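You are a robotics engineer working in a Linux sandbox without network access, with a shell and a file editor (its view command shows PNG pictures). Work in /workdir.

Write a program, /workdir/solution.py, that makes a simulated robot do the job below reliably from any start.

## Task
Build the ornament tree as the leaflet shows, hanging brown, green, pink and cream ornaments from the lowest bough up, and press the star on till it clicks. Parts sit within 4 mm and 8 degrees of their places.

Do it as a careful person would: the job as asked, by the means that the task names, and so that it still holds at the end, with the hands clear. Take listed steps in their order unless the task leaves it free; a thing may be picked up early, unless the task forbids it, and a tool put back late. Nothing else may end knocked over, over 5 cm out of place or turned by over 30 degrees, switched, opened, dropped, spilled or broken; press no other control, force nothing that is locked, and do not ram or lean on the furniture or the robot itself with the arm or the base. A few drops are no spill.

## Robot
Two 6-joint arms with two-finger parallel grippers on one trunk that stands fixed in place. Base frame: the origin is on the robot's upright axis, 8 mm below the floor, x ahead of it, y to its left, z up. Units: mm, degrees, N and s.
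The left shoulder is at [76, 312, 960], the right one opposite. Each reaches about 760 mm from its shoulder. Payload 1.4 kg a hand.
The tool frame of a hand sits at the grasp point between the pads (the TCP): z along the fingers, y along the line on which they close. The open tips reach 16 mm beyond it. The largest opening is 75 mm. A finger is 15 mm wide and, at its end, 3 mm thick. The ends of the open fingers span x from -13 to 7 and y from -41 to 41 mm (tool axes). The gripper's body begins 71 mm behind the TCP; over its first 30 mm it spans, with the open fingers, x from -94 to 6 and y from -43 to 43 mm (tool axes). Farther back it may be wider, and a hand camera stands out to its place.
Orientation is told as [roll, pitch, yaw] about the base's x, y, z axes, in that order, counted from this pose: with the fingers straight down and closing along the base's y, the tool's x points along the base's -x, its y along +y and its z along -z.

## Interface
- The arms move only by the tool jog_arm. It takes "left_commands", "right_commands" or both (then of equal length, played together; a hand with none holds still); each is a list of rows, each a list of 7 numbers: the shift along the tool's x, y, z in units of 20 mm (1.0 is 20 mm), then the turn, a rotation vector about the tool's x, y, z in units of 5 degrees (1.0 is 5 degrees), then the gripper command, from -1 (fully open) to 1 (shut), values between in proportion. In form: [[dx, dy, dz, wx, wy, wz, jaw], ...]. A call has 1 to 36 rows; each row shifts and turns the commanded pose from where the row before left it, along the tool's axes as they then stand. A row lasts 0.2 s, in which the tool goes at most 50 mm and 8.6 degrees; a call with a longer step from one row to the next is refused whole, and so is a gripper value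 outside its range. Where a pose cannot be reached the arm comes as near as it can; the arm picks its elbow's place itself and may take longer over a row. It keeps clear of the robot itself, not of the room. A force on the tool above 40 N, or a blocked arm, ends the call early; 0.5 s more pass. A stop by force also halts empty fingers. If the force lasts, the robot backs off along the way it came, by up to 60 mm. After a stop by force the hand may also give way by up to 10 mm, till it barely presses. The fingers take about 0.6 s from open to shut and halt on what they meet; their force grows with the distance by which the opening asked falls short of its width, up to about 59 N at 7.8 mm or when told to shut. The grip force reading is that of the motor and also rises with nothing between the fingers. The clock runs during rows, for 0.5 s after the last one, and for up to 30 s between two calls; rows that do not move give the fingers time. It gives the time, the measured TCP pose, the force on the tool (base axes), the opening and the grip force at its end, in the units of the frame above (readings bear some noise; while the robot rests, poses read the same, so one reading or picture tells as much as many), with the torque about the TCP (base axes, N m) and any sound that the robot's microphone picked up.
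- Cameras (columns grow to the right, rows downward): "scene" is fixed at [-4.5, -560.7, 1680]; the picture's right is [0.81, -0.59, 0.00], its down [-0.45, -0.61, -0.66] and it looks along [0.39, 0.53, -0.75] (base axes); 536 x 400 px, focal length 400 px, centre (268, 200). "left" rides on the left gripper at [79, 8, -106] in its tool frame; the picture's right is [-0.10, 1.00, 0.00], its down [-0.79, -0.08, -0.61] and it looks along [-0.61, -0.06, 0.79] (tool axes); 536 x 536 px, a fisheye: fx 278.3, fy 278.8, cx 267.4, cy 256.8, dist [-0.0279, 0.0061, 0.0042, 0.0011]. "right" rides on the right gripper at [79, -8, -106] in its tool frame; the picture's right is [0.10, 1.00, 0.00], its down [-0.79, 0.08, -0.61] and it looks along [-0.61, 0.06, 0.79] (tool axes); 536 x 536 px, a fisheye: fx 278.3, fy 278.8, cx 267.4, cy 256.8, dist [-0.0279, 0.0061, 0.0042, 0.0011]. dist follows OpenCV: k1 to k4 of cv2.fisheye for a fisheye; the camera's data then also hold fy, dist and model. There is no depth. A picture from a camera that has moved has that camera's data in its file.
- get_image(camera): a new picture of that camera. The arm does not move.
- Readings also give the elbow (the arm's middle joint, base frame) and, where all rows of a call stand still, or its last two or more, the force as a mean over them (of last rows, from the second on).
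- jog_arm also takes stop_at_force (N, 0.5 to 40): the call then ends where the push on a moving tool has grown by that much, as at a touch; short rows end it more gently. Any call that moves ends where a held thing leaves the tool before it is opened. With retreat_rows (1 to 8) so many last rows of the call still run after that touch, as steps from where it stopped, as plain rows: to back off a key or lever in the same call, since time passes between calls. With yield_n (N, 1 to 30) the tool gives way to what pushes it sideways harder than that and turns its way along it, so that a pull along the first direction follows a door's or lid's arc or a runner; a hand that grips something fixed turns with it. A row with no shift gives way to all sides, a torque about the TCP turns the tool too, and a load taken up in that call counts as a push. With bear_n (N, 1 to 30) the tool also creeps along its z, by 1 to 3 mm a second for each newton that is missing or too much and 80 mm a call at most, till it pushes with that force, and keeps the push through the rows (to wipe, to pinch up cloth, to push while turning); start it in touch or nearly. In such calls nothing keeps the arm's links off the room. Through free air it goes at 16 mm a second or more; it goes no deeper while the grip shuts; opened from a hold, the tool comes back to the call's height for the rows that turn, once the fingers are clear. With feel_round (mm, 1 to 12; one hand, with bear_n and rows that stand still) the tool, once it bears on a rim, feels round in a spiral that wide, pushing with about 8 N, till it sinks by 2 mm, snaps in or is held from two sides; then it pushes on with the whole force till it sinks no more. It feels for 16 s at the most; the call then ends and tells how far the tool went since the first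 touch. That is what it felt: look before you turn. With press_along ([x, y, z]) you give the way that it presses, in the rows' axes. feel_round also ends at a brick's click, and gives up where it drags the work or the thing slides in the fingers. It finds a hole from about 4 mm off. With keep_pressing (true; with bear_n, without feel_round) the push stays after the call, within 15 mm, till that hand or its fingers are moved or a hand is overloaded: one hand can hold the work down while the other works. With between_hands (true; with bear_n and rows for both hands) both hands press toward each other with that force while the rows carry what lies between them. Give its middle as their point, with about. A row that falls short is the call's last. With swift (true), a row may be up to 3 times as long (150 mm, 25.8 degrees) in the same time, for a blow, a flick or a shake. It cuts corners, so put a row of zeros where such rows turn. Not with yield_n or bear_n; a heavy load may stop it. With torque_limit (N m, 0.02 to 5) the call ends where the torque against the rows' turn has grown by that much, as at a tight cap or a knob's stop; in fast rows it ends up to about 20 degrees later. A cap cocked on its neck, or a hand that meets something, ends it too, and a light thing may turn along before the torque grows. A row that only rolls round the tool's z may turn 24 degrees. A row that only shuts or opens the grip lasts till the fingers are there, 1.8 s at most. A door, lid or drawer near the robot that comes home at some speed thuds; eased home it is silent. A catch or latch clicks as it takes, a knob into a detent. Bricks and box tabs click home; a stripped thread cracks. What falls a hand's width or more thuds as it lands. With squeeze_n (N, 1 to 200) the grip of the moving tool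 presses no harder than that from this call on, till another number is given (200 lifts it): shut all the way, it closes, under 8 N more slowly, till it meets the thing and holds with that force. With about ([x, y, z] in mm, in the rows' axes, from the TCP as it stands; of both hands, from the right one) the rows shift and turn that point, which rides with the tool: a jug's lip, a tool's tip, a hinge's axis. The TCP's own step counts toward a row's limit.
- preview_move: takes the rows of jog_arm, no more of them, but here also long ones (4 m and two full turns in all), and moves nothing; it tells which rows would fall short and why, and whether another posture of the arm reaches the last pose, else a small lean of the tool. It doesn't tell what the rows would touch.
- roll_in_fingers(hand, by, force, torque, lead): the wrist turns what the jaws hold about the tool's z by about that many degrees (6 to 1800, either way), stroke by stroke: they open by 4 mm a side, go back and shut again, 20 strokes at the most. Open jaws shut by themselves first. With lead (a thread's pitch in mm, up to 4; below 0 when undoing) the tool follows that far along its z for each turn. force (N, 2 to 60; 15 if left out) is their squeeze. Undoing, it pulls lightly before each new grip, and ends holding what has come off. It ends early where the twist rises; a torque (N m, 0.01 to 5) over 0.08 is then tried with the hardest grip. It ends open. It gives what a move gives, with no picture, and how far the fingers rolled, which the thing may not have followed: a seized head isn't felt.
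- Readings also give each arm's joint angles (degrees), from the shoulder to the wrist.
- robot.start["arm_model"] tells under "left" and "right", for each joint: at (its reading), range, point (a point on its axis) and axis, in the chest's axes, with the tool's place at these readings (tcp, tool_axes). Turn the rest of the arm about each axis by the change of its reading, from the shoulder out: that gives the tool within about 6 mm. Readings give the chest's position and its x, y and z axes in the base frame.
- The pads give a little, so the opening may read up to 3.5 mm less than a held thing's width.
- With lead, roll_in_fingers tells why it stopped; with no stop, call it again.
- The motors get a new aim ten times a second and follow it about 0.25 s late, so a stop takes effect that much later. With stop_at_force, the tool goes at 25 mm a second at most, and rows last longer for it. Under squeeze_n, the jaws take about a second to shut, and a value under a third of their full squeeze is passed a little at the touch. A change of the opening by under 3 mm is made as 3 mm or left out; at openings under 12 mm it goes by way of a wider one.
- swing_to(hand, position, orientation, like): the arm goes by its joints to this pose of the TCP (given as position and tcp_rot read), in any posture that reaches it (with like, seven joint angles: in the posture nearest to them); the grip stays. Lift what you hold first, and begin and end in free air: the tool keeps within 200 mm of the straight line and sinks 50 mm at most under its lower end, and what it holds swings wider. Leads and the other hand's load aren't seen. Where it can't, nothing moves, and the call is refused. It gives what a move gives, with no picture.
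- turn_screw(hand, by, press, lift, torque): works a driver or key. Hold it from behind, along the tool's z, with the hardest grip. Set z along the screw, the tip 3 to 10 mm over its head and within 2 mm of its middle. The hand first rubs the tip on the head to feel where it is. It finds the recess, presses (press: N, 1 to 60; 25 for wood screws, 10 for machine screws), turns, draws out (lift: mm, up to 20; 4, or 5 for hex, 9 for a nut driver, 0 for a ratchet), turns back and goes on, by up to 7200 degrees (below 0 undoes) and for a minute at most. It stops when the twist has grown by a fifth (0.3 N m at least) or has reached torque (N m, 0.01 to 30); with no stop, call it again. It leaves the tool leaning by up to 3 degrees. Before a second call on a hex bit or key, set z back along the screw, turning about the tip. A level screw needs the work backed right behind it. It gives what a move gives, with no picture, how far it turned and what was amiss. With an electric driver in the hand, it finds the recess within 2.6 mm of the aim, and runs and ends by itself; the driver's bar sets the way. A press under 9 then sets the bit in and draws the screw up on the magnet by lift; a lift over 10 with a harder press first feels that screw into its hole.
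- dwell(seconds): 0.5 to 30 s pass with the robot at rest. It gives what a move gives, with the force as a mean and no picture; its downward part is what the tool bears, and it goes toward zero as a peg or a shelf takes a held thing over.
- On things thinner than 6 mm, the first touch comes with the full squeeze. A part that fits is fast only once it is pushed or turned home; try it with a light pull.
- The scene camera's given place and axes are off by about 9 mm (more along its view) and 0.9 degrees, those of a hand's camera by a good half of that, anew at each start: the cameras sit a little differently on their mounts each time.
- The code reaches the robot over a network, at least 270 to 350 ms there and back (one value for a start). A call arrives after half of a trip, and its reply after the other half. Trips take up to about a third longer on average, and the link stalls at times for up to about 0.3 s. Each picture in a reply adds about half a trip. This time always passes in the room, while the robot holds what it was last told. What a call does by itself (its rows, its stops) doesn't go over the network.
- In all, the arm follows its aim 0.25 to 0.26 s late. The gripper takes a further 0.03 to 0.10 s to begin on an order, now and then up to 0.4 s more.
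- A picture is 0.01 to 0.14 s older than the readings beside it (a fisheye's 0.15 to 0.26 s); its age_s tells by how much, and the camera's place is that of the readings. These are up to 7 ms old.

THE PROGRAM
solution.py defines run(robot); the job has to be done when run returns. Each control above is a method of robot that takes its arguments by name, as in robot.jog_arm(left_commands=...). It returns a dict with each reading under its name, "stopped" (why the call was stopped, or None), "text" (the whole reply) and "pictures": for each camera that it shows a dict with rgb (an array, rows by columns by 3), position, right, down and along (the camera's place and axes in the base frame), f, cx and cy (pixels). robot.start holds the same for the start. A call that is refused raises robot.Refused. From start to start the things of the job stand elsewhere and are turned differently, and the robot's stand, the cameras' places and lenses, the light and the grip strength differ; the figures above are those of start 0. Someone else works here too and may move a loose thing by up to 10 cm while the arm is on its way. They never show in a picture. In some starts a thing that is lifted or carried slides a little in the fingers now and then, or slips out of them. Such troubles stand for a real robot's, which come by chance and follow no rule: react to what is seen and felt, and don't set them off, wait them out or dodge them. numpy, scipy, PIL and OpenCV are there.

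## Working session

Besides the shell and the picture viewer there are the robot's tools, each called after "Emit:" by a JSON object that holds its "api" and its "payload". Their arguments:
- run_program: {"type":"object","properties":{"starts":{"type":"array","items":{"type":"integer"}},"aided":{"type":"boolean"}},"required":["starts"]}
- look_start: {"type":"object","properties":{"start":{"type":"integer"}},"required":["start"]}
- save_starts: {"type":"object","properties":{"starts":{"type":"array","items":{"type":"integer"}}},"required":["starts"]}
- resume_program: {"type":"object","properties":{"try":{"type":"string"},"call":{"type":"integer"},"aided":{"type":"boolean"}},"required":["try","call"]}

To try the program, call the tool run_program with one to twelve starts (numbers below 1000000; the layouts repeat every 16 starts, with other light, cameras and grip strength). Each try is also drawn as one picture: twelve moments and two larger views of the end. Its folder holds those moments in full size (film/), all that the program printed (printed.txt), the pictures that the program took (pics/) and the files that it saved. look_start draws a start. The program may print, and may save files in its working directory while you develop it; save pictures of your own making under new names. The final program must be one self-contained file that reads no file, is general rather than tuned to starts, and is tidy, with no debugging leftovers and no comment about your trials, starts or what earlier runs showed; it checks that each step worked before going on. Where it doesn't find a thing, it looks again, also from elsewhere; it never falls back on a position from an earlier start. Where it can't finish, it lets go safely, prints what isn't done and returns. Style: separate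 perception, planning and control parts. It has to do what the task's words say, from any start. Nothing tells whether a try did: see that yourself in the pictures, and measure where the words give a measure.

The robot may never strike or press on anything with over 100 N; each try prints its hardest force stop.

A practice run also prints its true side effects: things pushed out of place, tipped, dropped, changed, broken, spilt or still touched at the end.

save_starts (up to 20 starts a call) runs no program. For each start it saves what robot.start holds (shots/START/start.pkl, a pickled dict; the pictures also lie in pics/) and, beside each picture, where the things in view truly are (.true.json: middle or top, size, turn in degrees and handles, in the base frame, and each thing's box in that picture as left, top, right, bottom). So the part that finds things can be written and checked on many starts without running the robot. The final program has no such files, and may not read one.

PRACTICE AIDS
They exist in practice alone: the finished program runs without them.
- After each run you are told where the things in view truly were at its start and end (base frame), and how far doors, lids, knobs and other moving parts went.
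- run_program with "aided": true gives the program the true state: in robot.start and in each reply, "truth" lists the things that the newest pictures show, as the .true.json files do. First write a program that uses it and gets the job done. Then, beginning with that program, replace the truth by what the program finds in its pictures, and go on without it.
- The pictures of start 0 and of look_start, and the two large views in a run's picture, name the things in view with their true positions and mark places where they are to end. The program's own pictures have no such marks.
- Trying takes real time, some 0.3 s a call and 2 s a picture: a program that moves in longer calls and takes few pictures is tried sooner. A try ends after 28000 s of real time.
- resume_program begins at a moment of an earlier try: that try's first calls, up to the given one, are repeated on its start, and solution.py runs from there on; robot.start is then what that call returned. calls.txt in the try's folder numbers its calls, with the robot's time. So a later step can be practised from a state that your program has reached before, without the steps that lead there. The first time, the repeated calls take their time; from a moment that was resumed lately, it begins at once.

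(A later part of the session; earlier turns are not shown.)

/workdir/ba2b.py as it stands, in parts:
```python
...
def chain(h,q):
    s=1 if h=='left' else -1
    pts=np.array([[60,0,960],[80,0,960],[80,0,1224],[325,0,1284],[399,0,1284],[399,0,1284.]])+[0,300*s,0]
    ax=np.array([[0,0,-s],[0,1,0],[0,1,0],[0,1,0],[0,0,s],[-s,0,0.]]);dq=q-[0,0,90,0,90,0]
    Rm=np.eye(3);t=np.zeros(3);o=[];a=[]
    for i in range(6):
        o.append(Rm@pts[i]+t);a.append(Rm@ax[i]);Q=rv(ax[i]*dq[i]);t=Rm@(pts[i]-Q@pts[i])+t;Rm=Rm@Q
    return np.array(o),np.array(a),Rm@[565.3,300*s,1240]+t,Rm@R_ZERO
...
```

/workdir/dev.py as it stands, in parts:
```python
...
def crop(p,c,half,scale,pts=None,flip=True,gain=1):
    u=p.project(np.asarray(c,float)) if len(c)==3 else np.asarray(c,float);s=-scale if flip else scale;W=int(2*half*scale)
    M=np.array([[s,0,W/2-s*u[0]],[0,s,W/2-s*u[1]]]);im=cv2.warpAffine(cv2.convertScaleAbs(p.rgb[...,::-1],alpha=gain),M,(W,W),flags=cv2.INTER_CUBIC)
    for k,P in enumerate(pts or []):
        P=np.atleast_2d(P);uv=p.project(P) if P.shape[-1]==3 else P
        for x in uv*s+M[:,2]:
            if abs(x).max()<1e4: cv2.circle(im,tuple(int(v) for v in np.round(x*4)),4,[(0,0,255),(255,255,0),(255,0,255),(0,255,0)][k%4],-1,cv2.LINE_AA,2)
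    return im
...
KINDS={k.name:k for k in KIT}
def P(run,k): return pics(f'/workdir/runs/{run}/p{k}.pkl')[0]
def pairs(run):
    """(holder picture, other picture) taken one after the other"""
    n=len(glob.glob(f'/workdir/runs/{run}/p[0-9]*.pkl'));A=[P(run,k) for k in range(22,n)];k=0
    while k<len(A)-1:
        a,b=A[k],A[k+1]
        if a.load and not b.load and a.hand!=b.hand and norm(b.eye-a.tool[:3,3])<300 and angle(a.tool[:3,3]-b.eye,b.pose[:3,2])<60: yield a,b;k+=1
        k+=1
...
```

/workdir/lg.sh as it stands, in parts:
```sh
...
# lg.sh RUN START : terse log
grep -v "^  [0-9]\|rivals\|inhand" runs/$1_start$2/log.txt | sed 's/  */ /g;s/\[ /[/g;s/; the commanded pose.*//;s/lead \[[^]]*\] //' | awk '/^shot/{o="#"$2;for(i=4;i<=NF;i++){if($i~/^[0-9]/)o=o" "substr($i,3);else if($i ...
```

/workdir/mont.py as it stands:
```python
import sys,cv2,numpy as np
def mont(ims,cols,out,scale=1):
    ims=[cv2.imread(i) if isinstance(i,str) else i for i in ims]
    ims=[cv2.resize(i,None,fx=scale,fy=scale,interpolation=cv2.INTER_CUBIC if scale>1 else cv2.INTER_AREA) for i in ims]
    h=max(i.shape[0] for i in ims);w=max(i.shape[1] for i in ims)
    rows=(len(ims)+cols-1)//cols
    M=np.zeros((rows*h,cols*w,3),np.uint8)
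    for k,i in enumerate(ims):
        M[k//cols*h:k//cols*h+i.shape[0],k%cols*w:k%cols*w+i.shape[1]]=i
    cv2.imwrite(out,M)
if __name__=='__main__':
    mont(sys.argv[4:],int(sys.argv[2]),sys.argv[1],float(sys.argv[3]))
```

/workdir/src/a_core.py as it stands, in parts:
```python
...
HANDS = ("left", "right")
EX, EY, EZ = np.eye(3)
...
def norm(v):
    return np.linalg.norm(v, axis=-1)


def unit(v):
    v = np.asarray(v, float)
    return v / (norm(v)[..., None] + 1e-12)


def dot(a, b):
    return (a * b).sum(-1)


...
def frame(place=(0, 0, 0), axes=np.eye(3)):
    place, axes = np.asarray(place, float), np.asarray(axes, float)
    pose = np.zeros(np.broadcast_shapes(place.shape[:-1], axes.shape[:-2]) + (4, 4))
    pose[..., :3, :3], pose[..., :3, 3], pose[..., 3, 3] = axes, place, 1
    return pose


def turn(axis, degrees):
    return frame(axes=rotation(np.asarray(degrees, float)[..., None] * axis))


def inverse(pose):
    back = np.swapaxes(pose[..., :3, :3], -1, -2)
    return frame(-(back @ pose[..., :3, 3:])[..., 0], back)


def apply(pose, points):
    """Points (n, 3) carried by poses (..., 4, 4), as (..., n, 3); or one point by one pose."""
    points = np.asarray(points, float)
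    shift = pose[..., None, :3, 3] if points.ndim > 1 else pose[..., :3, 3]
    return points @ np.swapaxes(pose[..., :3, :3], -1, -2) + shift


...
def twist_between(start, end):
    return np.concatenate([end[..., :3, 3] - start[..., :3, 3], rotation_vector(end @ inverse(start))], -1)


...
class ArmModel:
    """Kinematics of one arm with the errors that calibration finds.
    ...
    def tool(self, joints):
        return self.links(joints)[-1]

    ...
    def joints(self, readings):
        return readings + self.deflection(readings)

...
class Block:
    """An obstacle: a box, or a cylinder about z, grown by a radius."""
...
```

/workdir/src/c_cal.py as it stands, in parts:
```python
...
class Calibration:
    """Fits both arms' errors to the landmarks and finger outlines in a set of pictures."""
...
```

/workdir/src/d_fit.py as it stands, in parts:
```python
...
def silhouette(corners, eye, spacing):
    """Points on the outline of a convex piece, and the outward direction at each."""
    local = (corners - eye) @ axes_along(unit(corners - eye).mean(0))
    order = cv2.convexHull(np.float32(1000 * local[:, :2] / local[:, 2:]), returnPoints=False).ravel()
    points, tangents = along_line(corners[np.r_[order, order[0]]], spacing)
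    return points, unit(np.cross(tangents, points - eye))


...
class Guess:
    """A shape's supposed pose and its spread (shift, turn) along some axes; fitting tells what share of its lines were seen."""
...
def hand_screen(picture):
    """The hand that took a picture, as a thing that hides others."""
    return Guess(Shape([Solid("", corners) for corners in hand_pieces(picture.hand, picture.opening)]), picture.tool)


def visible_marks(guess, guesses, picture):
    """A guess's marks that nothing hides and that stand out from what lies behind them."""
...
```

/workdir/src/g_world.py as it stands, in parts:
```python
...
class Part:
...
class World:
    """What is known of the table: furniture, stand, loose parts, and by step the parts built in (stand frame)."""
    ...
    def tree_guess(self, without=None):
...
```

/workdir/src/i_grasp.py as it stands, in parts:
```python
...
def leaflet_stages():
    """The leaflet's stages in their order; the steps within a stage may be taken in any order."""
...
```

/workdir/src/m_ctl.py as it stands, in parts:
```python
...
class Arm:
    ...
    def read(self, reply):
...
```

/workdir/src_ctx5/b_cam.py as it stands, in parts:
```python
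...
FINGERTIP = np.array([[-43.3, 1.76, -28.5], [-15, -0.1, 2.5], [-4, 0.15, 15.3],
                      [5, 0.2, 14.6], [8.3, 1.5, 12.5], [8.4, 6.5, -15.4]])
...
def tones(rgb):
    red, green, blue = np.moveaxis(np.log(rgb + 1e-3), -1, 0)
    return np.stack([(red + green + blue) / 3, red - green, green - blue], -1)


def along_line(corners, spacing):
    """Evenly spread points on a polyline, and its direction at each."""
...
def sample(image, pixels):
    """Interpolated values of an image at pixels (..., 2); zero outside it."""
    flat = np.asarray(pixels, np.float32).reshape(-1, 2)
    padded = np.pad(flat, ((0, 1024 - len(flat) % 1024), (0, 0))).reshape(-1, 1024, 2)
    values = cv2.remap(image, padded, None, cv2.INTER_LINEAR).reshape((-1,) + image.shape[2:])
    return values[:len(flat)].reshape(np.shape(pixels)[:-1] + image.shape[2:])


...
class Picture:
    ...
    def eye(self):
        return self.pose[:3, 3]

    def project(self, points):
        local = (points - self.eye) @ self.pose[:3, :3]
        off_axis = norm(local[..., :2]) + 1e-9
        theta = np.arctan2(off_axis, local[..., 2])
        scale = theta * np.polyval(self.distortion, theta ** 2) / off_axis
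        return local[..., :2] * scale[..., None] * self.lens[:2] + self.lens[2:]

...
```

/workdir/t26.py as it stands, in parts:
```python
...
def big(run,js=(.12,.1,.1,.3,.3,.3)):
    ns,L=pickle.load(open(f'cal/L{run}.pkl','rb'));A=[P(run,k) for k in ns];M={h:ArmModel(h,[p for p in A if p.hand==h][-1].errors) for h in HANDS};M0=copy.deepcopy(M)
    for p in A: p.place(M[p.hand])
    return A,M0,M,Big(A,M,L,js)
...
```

```bash
cd /workdir; for s in 16 22 44; do echo; echo "== $s"; grep -n "^shot.*aim_at\|inhand\|HOVER" runs/018_start$s/log.txt | sed 's/  */ /g' | awk '/shot/{p=($2>=19&&$2<=41)} p' | cut -d: -f2- | cut -c1-110 | head -n 24; done; cat dm.py
```

```text
== 16
shot 20 aim_at 0.64 brown0.61 wood0.19 wire0.74 | 0.53 walnut0.52 wood0.58 | 0.68 fir0.72 wire0.54
 inhand [ 1.8 -1. -1.4 7.5 1.4 8.6] discord [-3.5 -4.4 -0. ]
HOVER [ 0.2 2. 1.6 1.1 -1.1 11.6]
shot 21 aim_at 0.58 brown0.48 wood0.11 wire0.76 | 0.59 wood0.70 walnut0.57 | 0.33 fir0.32 wire0.34
 inhand [-0.1 0.2 0.1 0.6 -1. 1.1] discord [-1.5 -4.3 -0.3]

== 22
shot 19 aim_at 0.63 brown0.27 wood0.66 wire0.83 | 0.81 wood0.93 walnut0.77 | 0.50 fir0.46 wire0.67
 inhand [ 0.2 -0.6 -1.1 1.8 -0.3 -1.1] discord [ 2. 2.1 -1.4]
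HOVER [-0.5 0.8 -3.7 0.3 0.3 -1.6]
shot 20 aim_at 0.63 brown0.28 wood0.68 wire0.84 | 0.81 wood0.94 walnut0.78 | 0.48 fir0.45 wire0.63
 inhand [-0.2 -0. 0.3 0.1 0.1 -0.1] discord [ 0.6 -0. -0.5]
HOVER [ 0.4 -0.4 -0. -0.7 -0.7 -0.7]
shot 27 aim_at 0.54 brown0.56 wood0.19 wire0.60 | 0.79 walnut0.66 wood0.92 | 0.43 fir0.52 wire0.03
 inhand [ 0.5 1.3 1.3 -9.1 7.1 -11.6] discord [ 3.5 -1. 1.2]
 inhand [ 0.2 -0.3 -0.2 -0.5 -1.2 -1.5] discord [ 3.7 5.1 -1.4]
shot 30 aim_at 0.56 brown0.57 wood0.17 wire0.65 | 0.76 walnut0.58 wood0.86 | 0.70 fir0.70 wire0.67
 inhand [ 0.5 0.5 -0.4 -0.1 1.6 1.2] discord [1.5 0.1 3.5]
HOVER [-2.2 -5.8 13.6 1.8 2.1 1.4]
shot 31 aim_at 0.44 brown0.41 wood0.17 wire0.52 | 0.77 walnut0.60 wood0.85 | 0.69 fir0.67 wire0.74
 inhand [ 0.1 0.1 -0.2 -0.5 -0.6 -1. ] discord [ 4.5 0.1 -2.3]
HOVER [ -3.7 10.4 -10.2 -1.6 -0.5 -1. ]
shot 32 aim_at 0.53 brown0.55 wood0.20 wire0.58 | 0.76 walnut0.59 wood0.84 | 0.67 fir0.69 wire0.57
 inhand [-0.7 -0.4 0.8 1.9 1.5 2.1] discord [1.4 2.3 0.6]
HOVER [ 5.6 -0.9 2.3 -0.9 -0.6 1.2]
shot 33 aim_at 0.50 brown0.48 wood0.13 wire0.61 | 0.78 walnut0.60 wood0.86 | 0.65 fir0.66 wire0.63
 inhand [ 0.6 0.3 -0.6 -0.9 -0.4 -0.7] discord [ 1. -1.3 0.1]
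HOVER [ 4. -8.3 6.6 1.8 1.5 -1.2]
shot 39 aim_at 0.62 brown0.56 wood0.65 wire0.64 | 0.78 wood0.88 walnut0.72 | 0.68 fir0.66 wire0.83
 inhand [ -4.6 -0.5 4.1 -0.7 -38.3 -6.4] discord [ 1.3 -0.3 -2.1]
HOVER [ -5.2 4.2 12.1 -34.5 0.2 -9.7]

== 44
shot 20 aim_at 0.60 fir0.54 wire0.73 hole0.90 | 0.80 wood0.81 walnut0.65
 inhand [ 2.4 -0.2 -0.2 0.7 -0.6 0. ] discord [-1.9 5.9 1.2]
HOVER [ 1.2 -5.9 -3.3 0.2 -0.7 1.1]
shot 21 aim_at 0.59 fir0.54 wire0.63 hole0.92 | 0.82 wood0.85 walnut0.67
 inhand [ 2.2 -0.2 -2.3 -2.2 0.4 -0.3] discord [ 0.1 -0.2 1.1]
HOVER [ 1.9 -4.5 4.2 0.6 1.2 -0.3]
shot 22 aim_at 0.62 fir0.58 wire0.61 hole0.92 | 0.84 wood0.88 walnut0.68
 inhand [ 1.2 -0.1 -0.3 -0. -0.2 0. ] discord [0.4 3.7 1.4]
HOVER [-1.5 1. 1.1 -0. 0.6 0. ]
shot 23 aim_at 0.56 fir0.51 wire0.61 hole0.91 | 0.83 wood0.90 walnut0.70
 inhand [-3. 0.3 1.3 0.1 0.3 0.1] discord [-0.9 -3. -4.2]
 inhand [-4.4 0.8 4.2 1.4 -1.1 0.3] discord [1.3 2.5 0.3]
shot 26 aim_at 0.67 fir0.62 wire0.74 hole0.87 | 0.89 wood0.92 walnut0.68
 inhand [ 2.2 -0.7 -2. 1.7 0.8 -0. ] discord [-0.8 -0.5 -1. ]
HOVER [-1.6 -2.6 0.9 -0.3 -2. -0.7]
shot 27 aim_at 0.67 fir0.62 wire0.79 hole0.83 | 0.91 wood0.93 walnut0.72
 inhand [-0.1 0. 0.1 0.2 0. 0. ] discord [ 0. -0.2 -0. ]
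HOVER [-0.4 -0.7 -0.9 -0.1 -0.2 -0.1]
shot 28 aim_at 0.58 fir0.56 wire0.78 hole0.26 | 0.85 wood0.93 walnut0.65
 inhand [ 0.2 0. -1.4 -0.1 1.6 0.2] discord [ 1.9 -2.9 -0.2]
shot 32 aim_at 0.63 brown0.57 wood0.11 wire0.76 | 0.51 walnut0.51 | 0.63 fir0.59 wire0.70
 inhand [ 0.9 0.9 -0.3 -7. -1.9 -5.3] discord [-4.8 0.4 -0.8]
HOVER [-4.3 -3.1 -0.4 -2.2 1. -9.2]
shot 33 aim_at 0.69 brown0.62 wood0.27 wire0.83 | 0.52 wood0.00 walnut0.53 | 0.69 fir0.65 wire0.77
# dm.py RUN start:i,j,k start:...
import sys,glob,cv2,numpy as np
fs=[f'runs/{sys.argv[1]}_start{a.split(":")[0]}/d{int(k):03d}.png' for a in sys.argv[2:] for k in a.split(':')[1].split(',')]
t=[im[:,k:k+300] for im in map(cv2.imread,fs) for k in range(0,im.shape[1],300)][:30];n=min(6,len(t));t+=[0*t[0]]*(-len(t)%n)
cv2.imwrite('v/d.png',np.vstack([np.hstack(t[k:k+n]) for k in range(0,len(t),n)]))
```

```bash
cd /workdir && python3 dm.py 018 22:30,31,33 44:20,22,23 44:37,38,40
```

```text
(no output)
```

View /workdir/v/d.png

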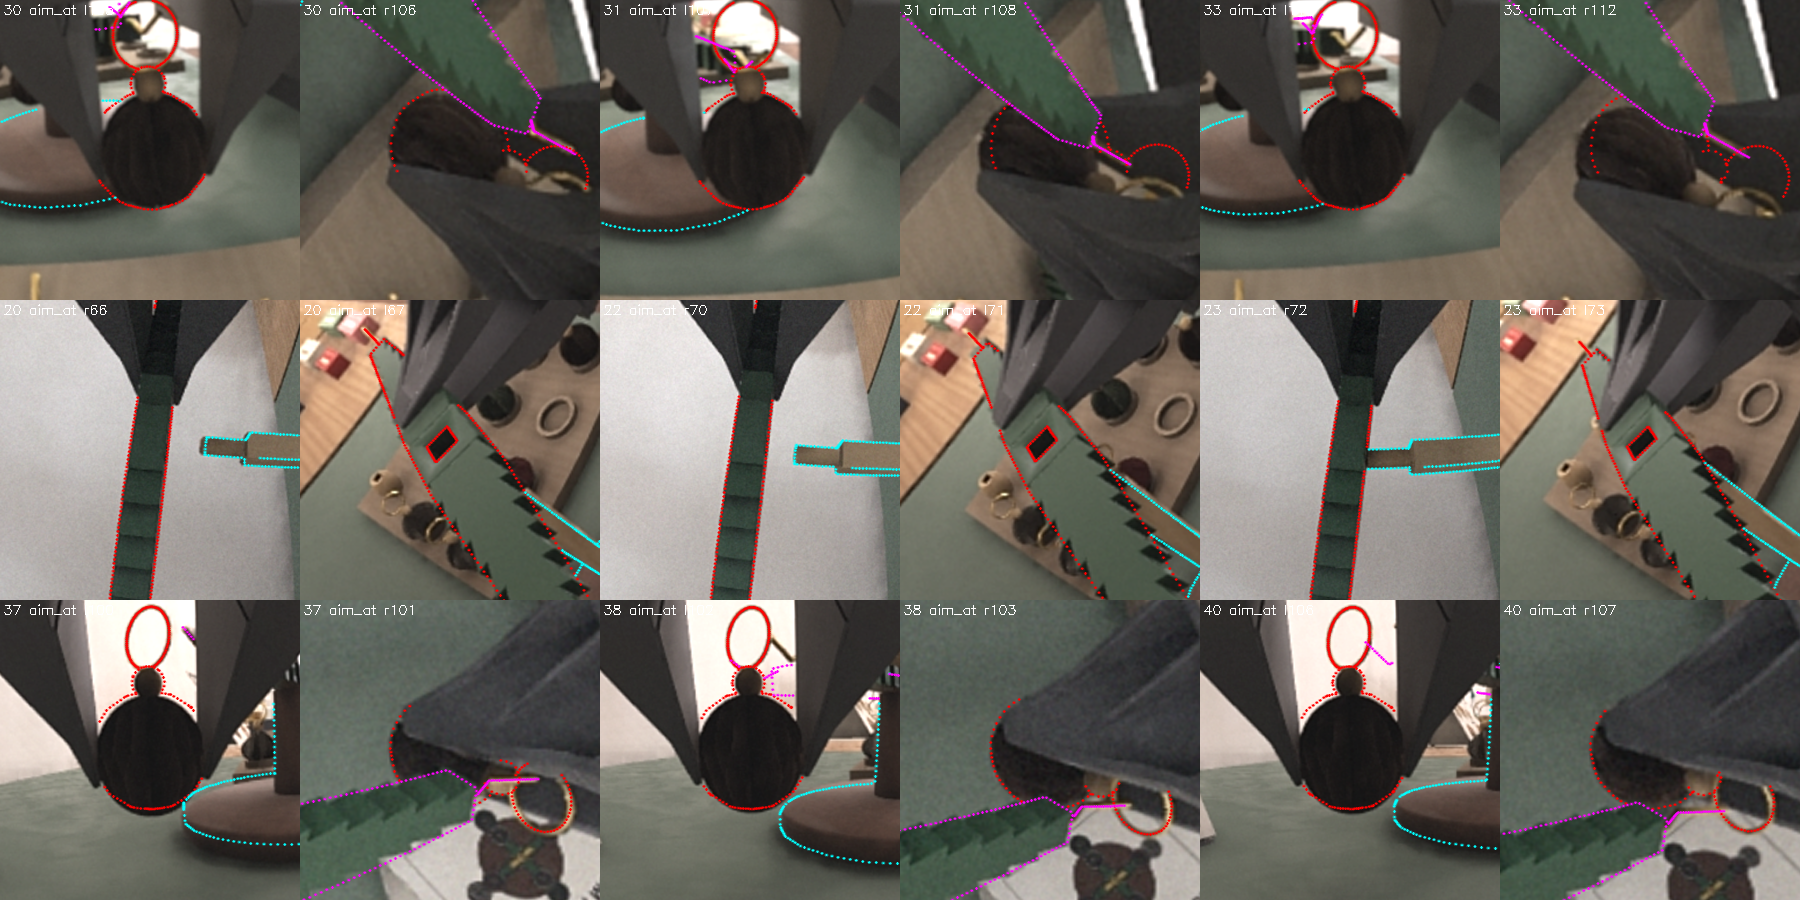

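```bash
cd /workdir && cat > t29.py <<'E'
exec(open('dev.py').read())
for run,lo,hi in (('018_start22',100,113),('018_start44',98,108),('018_start16',60,80)):
    R,H,N,n,D,E=pickle.load(open(f'cal/D{run}.pkl','rb'));B={h:ArmModel(h,E[h]) for h in HANDS}
    for i in range(len(N)):
        if lo<=N[i]<=hi:
            p=P(run,N[i]);print(run,N[i],H[i][0],R[i].round(),n[i],D[i],twist_between(p.tool,B[H[i]].tool(B[H[i]].joints(R[i]))))
E
python3 t29.py; grep -B3 -A8 "^shot 30 " runs/018_start22/log.txt | cut -c1-170
```

```text
018_start22 100 r [ 22. -12. 110.  36.  89.  -4.] 6.0 [-0.03  0.   -0.01 -0.07  0.06  0.09] [ 0.88 -0.99 -2.92  0.26  0.84 -0.  ]
018_start22 101 r [ 87.   7. 123.  -6. 121. -67.] 122.0 [ 0.11 -0.02  0.01 -0.03 -0.2   0.01] [-0.15 -0.74  0.02  0.07  0.77  0.07]
018_start22 102 r [ 91.  11. 104.  11. 129. -18.] 192.0 [-0.01 -0.04 -0.02  0.12 -0.05  0.04] [ 0.18 -0.6   0.35  0.08  0.77  0.06]
018_start22 103 r [ 90.  11. 127. -28. 161. 112.] 180.0 [ 0.11 -0.08 -0.07 -0.19 -0.08 -0.4 ] [ 0.58 -0.59  0.3   0.09  0.7   0.11]
018_start22 104 r [ 84.   1. 145. -38. 146.  79.] 176.0 [ 0.19 -0.03 -0.02 -0.04 -0.06 -0.13] [-0.12 -0.73  0.23  0.07  0.73  0.11]
018_start22 105 l [ -17.   15.  132.   49.   64. -115.] 0.0 [0. 0. 0. 0. 0. 0.] [-0.04 -0.38  0.29  0.03  1.07 -0.33]
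018_start22 106 r [ 56.  47. 111. -66.  31. -99.] 0.0 [0. 0. 0. 0. 0. 0.] [-0.39 -0.88  0.11  0.06  0.75  0.07]
018_start22 113 l [ -34.   21.  111.   73.   36. -114.] 91.0 [ 0.12  0.01 -0.   -0.04  0.1  -0.18] [ 0.88 -0.44 -0.69 -0.12  1.1  -0.36]
018_start44 98 r [ 21.  31.  90.  69. 100.  96.] 1.0 [-0.01 -0.01 -0.01 -0.05  0.09  0.09] [-0.36  0.36 -1.72  0.15  0.88  0.19]
018_start44 99 l [ 57.  36. 106. -11. 101.  10.] 1.0 [-0.01  0.01  0.01  0.09  0.07  0.  ] [-2.41  1.84 -2.57  0.22  0.78  0.12]
018_start44 100 l [ -7.  63.  54.  45.  40. -65.] 98.0 [-0.12 -0.03  0.    0.07 -0.02  0.06] [-2.88  0.03 -5.11  0.03  1.06  0.1 ]
018_start44 101 r [  62.   76.   45.   -6.  126. -101.] 83.0 [-0.03 -0.01 -0.01  0.08 -0.15  0.17] [-1.19  1.01 -3.79 -0.2   0.81  0.26]
018_start44 102 l [ -7.  58.  64.  38.  43. -56.] 105.0 [ 0.13  0.04  0.03  0.03 -0.1  -0.01] [-3.04 -0.01 -4.92  0.02  1.04  0.1 ]
018_start44 104 l [ -8.  67.  49.  47.  40. -58.] 103.0 [ 0.12 -0.05  0.03  0.18 -0.1  -0.11] [-2.86 -0.   -5.16  0.02  1.06  0.1 ]
018_start44 106 l [ -8.  62.  58.  41.  41. -58.] 101.0 [-0.05  0.06  0.02  0.01 -0.06 -0.03] [-3.   -0.02 -5.04  0.02  1.06  0.1 ]
018_start44 108 l [ -8.  51.  65.  67.  34. -76.] 10.0 [-0.1   0.07  0.03 -0.01 -0.01  0.16] [-2.29  0.01 -3.61  0.06  1.04  0.06]
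018_start16 60 l [ 28.  31.  55.  61.  56. -85.] 39.0 [-0.02  0.06  0.02 -0.14  0.08 -0.07] [ 0.56  2.54 -5.    0.07  0.89  0.43]
018_start16 62 l [ 42.   8. 138. -43. 115.  22.] 64.0 [ 0.02 -0.01  0.02 -0.02  0.07 -0.14] [-0.05  1.9  -3.89 -0.12  0.75  0.27]
018_start16 63 l [-18.   8. 141.  11.  61. -57.] 61.0 [-0.01  0.03  0.    0.11  0.18 -0.04] [-3.35  0.5  -2.45 -0.19  0.86  0.45]
018_start16 64 r [ 60.  45. 108. -42.  55. -91.] 0.0 [0. 0. 0. 0. 0. 0.] [-4.77 -1.4  -2.34 -0.01  0.42  0.5 ]
018_start16 65 l [-19.  10. 139.  14.  57. -70.] 30.0 [ 0.12  0.04  0.02  0.19  0.06 -0.3 ] [-3.39  0.52 -2.49 -0.19  0.88  0.44]
018_start16 66 r [ 61.  53. 103. -51.  54. -90.] 0.0 [0. 0. 0. 0. 0. 0.] [-5.17 -1.67 -2.12 -0.01  0.41  0.49]
   rivals [0.44 0.45 0.32 0.12 0.47 0.46 0.42 0.11 0.43] [ 1.2 -0.1 -0.   0.2 -0.  -0.1]
   rivals [0.44 0.47 0.46 0.47 0.29 0.43 0.45 0.44 0.47] [ 0.8 -0.  -0.   0.2  0.5 -0.1]
   rivals [0.44 0.28 0.47 0.43 0.29 0.12 0.43 0.33 0.24] [ 1.2 -0.4 -0.1  2.2 -1.  -1.7]
shot 30 aim_at 0.56 brown0.57 wood0.17 wire0.65 | 0.76 walnut0.58 wood0.86 | 0.70 fir0.70 wire0.67
   inhand [ 0.5  0.5 -0.4 -0.1  1.6  1.2] discord [1.5 0.1 3.5]
HOVER [-2.2 -5.8 13.6  1.8  2.1  1.4]
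  805 l n3  [290.8 328.  816.9] lead [-1.9 -1.1 -3.2 -0.   0.2  0.3] F [-0.  1. -2.] w 38.4 
shot 31 aim_at 0.44 brown0.41 wood0.17 wire0.52 | 0.77 walnut0.60 wood0.85 | 0.69 fir0.67 wire0.74
   inhand [ 0.1  0.1 -0.2 -0.5 -0.6 -1. ] discord [ 4.5  0.1 -2.3]
HOVER [ -3.7  10.4 -10.2  -1.6  -0.5  -1. ]
  808 l n3  [286.3 338.9 808.5] lead [-1.1 -1.6 -5.  -0.3  0.1 -0.3] F [-0.  0.  0.] w 38.4 
shot 32 aim_at 0.53 brown0.55 wood0.20 wire0.58 | 0.76 walnut0.59 wood0.84 | 0.67 fir0.69 wire0.57
```

```bash
cd /workdir && cat >> dev.py <<'E'
def W_of(run,k):
    w=pickle.load(open(f'/workdir/runs/{run}/w{k}.pkl','rb'));W=World.__new__(World);W.stand=w['stand'];W.height=w['height'];W.mirages=[]
    mk=lambda ds:[Block(**d) for d in ds];W.fixtures,W.boards=map(mk,w['blocks']);W.table,W.leaflet=W.fixtures[:2]
    W.loose=[Part(KINDS[n],p) for n,p in w['loose']];W.stages=leaflet_stages();S=list(itertools.chain(*W.stages));W.built={}
    for n,p in w['built']: W.built[min((s for s in S if s.kind.name==n),key=lambda s:norm((s.way[-1]-p)[:3,3]))]=Part(KINDS[n],p)
    return W
def fingers(p): return np.concatenate([along_line(apply(p.tool,(FINGERTIP+p.opening/2*EY)*[1,s,1]),1.5)[0] for s in (1,-1)])
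def marks(gs,p): return [apply(g.pose,m[1]) for g in gs for m in visible_marks(g,gs,p)]
E
cat > /tmp/e.py <<'E'
exec(open('dev.py').read())
ims=[]
for run,i,j in (('018_start22',105,106),('018_start44',100,101)):
    a,b=P(run,i),P(run,j);W=W_of(run,3);t=W.tree_guess();h=Guess(KINDS[a.load[0]].shape,a.tool@a.load[1])
    for p in (a,b): ims.append(crop(p,(268,200),200,2,[np.concatenate(marks([t],p)),fingers(a),np.concatenate(marks([h],p))],gain=1.4))
cv2.imwrite('v/a.png',np.vstack([np.hstack(ims[:2]),np.hstack(ims[2:])]))
E
python3 /tmp/e.py
```

```text
(no output)
```

View /workdir/v/a.png

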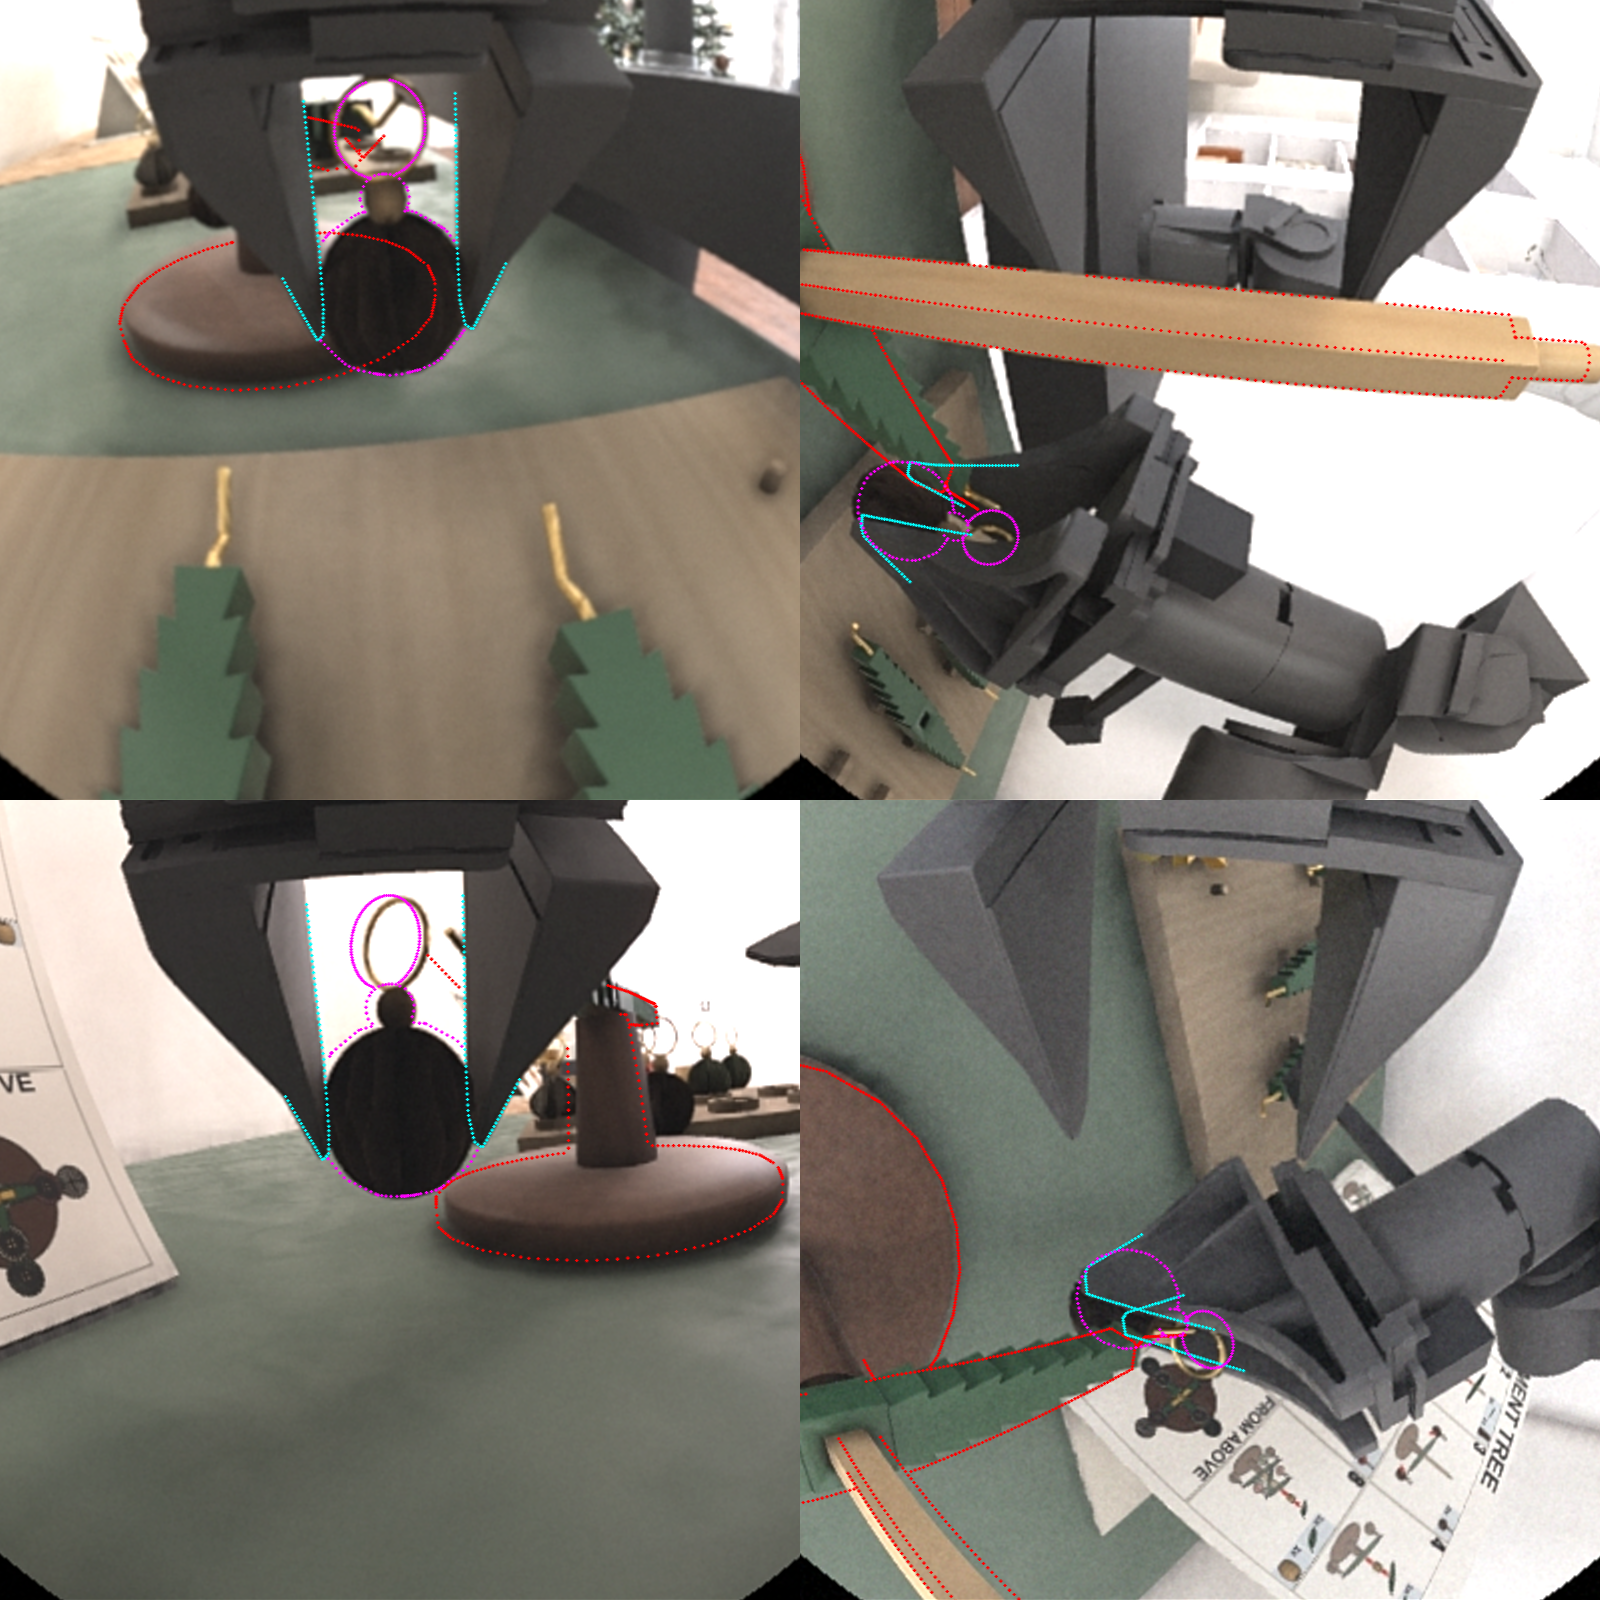

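```bash
cd /workdir && cat > t30.py <<'E'
_a=__import__('sys').argv;__name__='x';exec(open('t26.py').read())
E0=ArmModel.ERRORS
X={'twist':([0]*4,[1]*4),'gain':([0]*6,[1]*6),'bend':([0]*6,[1]*6),'sag0':([0]*4,[.3]*4)}
ArmModel.ERRORS={**X,**E0};ArmModel.USUAL=np.concatenate([u for u,_ in ArmModel.ERRORS.values()]);ArmModel.SPREAD=np.concatenate([u for _,u in ArmModel.ERRORS.values()]);Calibration.SIZE=len(ArmModel.USUAL)
_se=ArmModel.set_errors
ArmModel.set_errors=lambda s,e:_se(s,np.r_[np.zeros(len(ArmModel.USUAL)-len(e)),e])
def links(self,joints):
    q=np.moveaxis(np.asarray(joints,float),-1,0);t=self.error['twist']
    shoulder=self.base@turn(EZ,-self.side*q[0]);upper=shoulder@frame([20,0,0])@turn(EX,t[0])@turn(EY,q[1])
    fore=upper@frame([0,0,self.upper])@turn(EZ,t[1])@turn(EY,q[2]-90);wrist=fore@frame([self.fore,0,60])@turn(EX,t[2])@turn(EY,q[3])
    swivel=wrist@frame([self.wrist,0,0])@turn(EX,t[3])@turn(EZ,self.side*(q[4]-90))
    return shoulder,upper,fore,wrist,swivel,swivel@turn(EX,-self.side*q[5])@self.TOOL
ArmModel.links=links
_df=ArmModel.deflection
def df(self,q):
    a=np.radians(q-[0,20,90,40,90,0]);l=self.links(q);t6=dot(np.cross(l[5][...,:3,0],-EZ),l[4][...,:3,0])*-self.side;e=self.error['sag0']
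    return _df(self,q)+np.sin(a)*self.error['gain']+(np.cos(a)-1)*self.error['bend']+(t6*e[0]+np.tanh(t6*10)*e[1])[...,None]*np.eye(6)[5]
ArmModel.deflection=df
for run in _a[1:]:
    A,M0,M,C=big(run,(.12,.05,.05,.1,.1,.15));D=C.state[2*C.SIZE:].reshape(-1,6);n=np.bincount(C.view,C.miss<1,len(A))
    print(run,np.median(C.miss).round(3))
    for h in HANDS:
        k=[i for i,p in enumerate(A) if p.hand==h and n[i]>25]
        print(h,'resid',D[k].std(0),*(f'{a}{np.round(v,2 if a in "sag0 play lean" else 1)}' for a,v in M[h].error.items()))
E
(timeout 550 python3 t30.py 018_start16 018_start17 > /tmp/a.txt 2>&1 & timeout 550 python3 t30.py 018_start22 018_start44 > /tmp/b.txt 2>&1; wait); tail -n 30 /tmp/a.txt /tmp/b.txt | sed 's/  */ /g'
```

```text
==> /tmp/a.txt <==
018_start16 0.318
left resid [0.06 0.04 0.03 0.08 0.07 0.06] twist[-0. -0. 0. -0.2] gain[-0. 0.1 0.1 0.1 -0.2 -0.1] bend[-0.1 -0.1 -0.2 -0. -0.1 -0. ] sag0[ 0.26 -0.09 0. 0. ] offset[-0.7 0.1 -0. 2.4 2.7 1.8] sag[0.04 0.03 0.25 0.27] play[0.12 0.05] base[ 6.3 -2.1 -1.8] lean[-0.02 0.23] length[-0.3 -0.5 -0.2] mount[-8.2 3.8 17.4 0.2 0.1 0.1] lens[0. 0. 0.2]
right resid [0.05 0.03 0.02 0.06 0.06 0.07] twist[ 0. 0.2 -0.1 -0.1] gain[ 0.1 0.1 -0.1 -0.1 -0.2 0. ] bend[ 0.5 -0.5 0. 0.1 -0. 0. ] sag0[ 0.2 -0.02 -0. -0. ] offset[ 1.3 0.3 0.4 -3.9 0.3 -0. ] sag[0.04 0.04 0.25 0.23] play[0.11 0.08] base[-6.6 0.9 2.4] lean[ 0.03 -0.23] length[ 0.7 -0.1 0.2] mount[ 1. -0.2 3.5 -0.3 -0.5 -0. ] lens[ 0. -0.1 -0.1]
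018_start17 0.447
left resid [0.05 0.06 0.02 0.07 0.09 0.07] twist[-0. 0. 0. -0.1] gain[-0. 0. -0. -0.1 0.1 -0. ] bend[-0.1 0.1 -0.2 0. -0.3 -0. ] sag0[ 0.11 0.04 -0. -0. ] offset[ 0.4 -0. -0.3 -0.3 0.4 0.6] sag[0.05 0.05 0.25 0.26] play[0.11 0.1 ] base[-1.6 1.7 1.3] lean[0.15 0.09] length[0.6 0.5 0. ] mount[-7.1 -0.1 3.9 0. -0.4 -0.2] lens[ 0.2 -0. -0. ]
right resid [0.04 0.06 0.02 0.07 0.11 0.11] twist[ 0.1 -0. -0.1 -0. ] gain[-0.1 -0. 0. 0. -0.1 -0.1] bend[ 0.1 -0. -0.1 -0. -0.1 -0. ] sag0[-0.04 -0.02 -0. -0. ] offset[-1.4 0.6 -0.1 1.3 -3.6 -0. ] sag[0.04 0.04 0.22 0.26] play[0.1 0.09] base[ 1.4 -2.2 -0.2] lean[-0.16 -0.12] length[0.7 0.1 0.1] mount[-3.1 -1.8 4.5 0.7 0.2 -1. ] lens[ 0.3 -0.1 -0. ]

==> /tmp/b.txt <==
018_start22 0.398
left resid [0.08 0.04 0.03 0.09 0.08 0.14] twist[-0. 0. -0. -0.1] gain[ 0. -0. 0.1 0. -0. 0. ] bend[ 0.1 0.6 -0.1 0.2 0.2 -0. ] sag0[ 0.11 0.01 -0. -0. ] offset[ 0.4 0.2 -0.5 -3. -0.6 -0.8] sag[0.06 0.06 0.3 0.28] play[0.07 0.14] base[-7.1 5.7 1.5] lean[0.07 0. ] length[ 0.2 0.7 -0.2] mount[ 8.3 -0.6 -6.4 0.4 0.2 -0.5] lens[0. 0.2 0.3]
right resid [0.04 0.03 0.02 0.04 0.07 0.09] twist[-0. 0. -0.1 -0. ] gain[-0.1 -0. -0. -0. -0. -0. ] bend[-0.1 0.3 -0.1 -0.1 0.1 -0. ] sag0[-0.02 -0. 0. 0. ] offset[-1.1 0.4 0.3 0.5 -2.8 3.2] sag[0.04 0.04 0.23 0.28] play[0.11 0.09] base[ 7. -4.2 -1. ] lean[-0.08 -0.04] length[ 0.9 -0.1 0.5] mount[11.5 1.1 -6.6 -0.1 0.4 0.1] lens[0.1 0.1 0.1]
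018_start44 0.345
left resid [0.05 0.08 0.02 0.09 0.09 0.09] twist[ 0.1 0.1 0.1 -0.2] gain[-0.3 -0.1 0. -0. 0. -0.1] bend[-0.1 -0.1 -0. 0. -0.2 -0.1] sag0[-0.05 -0.01 -0. -0. ] offset[ 0.9 0.1 -0.1 -2.3 0.6 -2.3] sag[0.06 0.04 0.27 0.33] play[0.1 0.1] base[-4. 2.2 1.6] lean[ 0.01 -0.11] length[0.2 1.3 0.3] mount[-0.1 0.1 -0.9 0.2 -0. -0.4] lens[0.1 0.1 0. ]
right resid [0.04 0.03 0.01 0.05 0.05 0.05] twist[-0. 0.1 -0. -0.1] gain[ 0.1 0. 0. -0.1 -0. 0. ] bend[ 0.1 -0.1 0.1 0. -0. 0. ] sag0[ 0.15 0.04 -0. -0. ] offset[-0.7 0.4 -0.2 1. -0.3 2.7] sag[0.03 0.04 0.18 0.22] play[0.15 0.08] base[ 4.1 -1.1 -0.2] lean[-0. 0.1] length[0.4 0.5 0.4] mount[-1.8 -3.8 4.9 0.1 -0.3 -0.5] lens[ 0.1 -0.1 -0. ]
```

```bash
cd /workdir && cat > /tmp/e.py <<'E'
exec(open('dev.py').read())
ims=[];T=[]
for run in ('018_start17','018_start44','018_start22','018_start16'):
    last=None
    for a,b in pairs(run):
        if last is not None and norm(last-b.eye)<5: continue
        last=b.eye;h=hand_screen(a);e=apply(inverse(a.tool),b.eye)
        if norm(e)>200: continue
        pts=np.concatenate([apply(a.tool,silhouette(s.corners,e,2.5)[0]) for s in h.shape.solids[:2]])
        c=apply(a.tool,[-10,0,-10]);hh=50*278/norm(c-b.eye);im=crop(b,c,hh,150/hh,[pts],gain=1.7);cv2.putText(im,f'{run[-2:]} {b.n} {unit(e).round(1)}',(3,14),0,.45,(255,255,255));ims.append(im)
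        q=apply(a.tool,np.array([[-10,s*(a.opening/2+3),-20] for s in (1,-1)]));T.append(tones(sample(b.colours,b.project(q[np.argmin(norm(q-b.eye))]))))
print(len(ims),np.percentile(T,[5,25,50,75,95],0))
ims=ims[::len(ims)//18][:18];cv2.imwrite('v/a.png',np.vstack([np.hstack(ims[k:k+6]) for k in (0,6,12)]))
E
python3 /tmp/e.py
```

```text
87 [[-0.68 -0.02 -0.03]
 [-0.5  -0.01 -0.02]
 [-0.3   0.   -0.  ]
 [-0.14  0.01  0.02]
 [ 0.12  0.03  0.04]]
```

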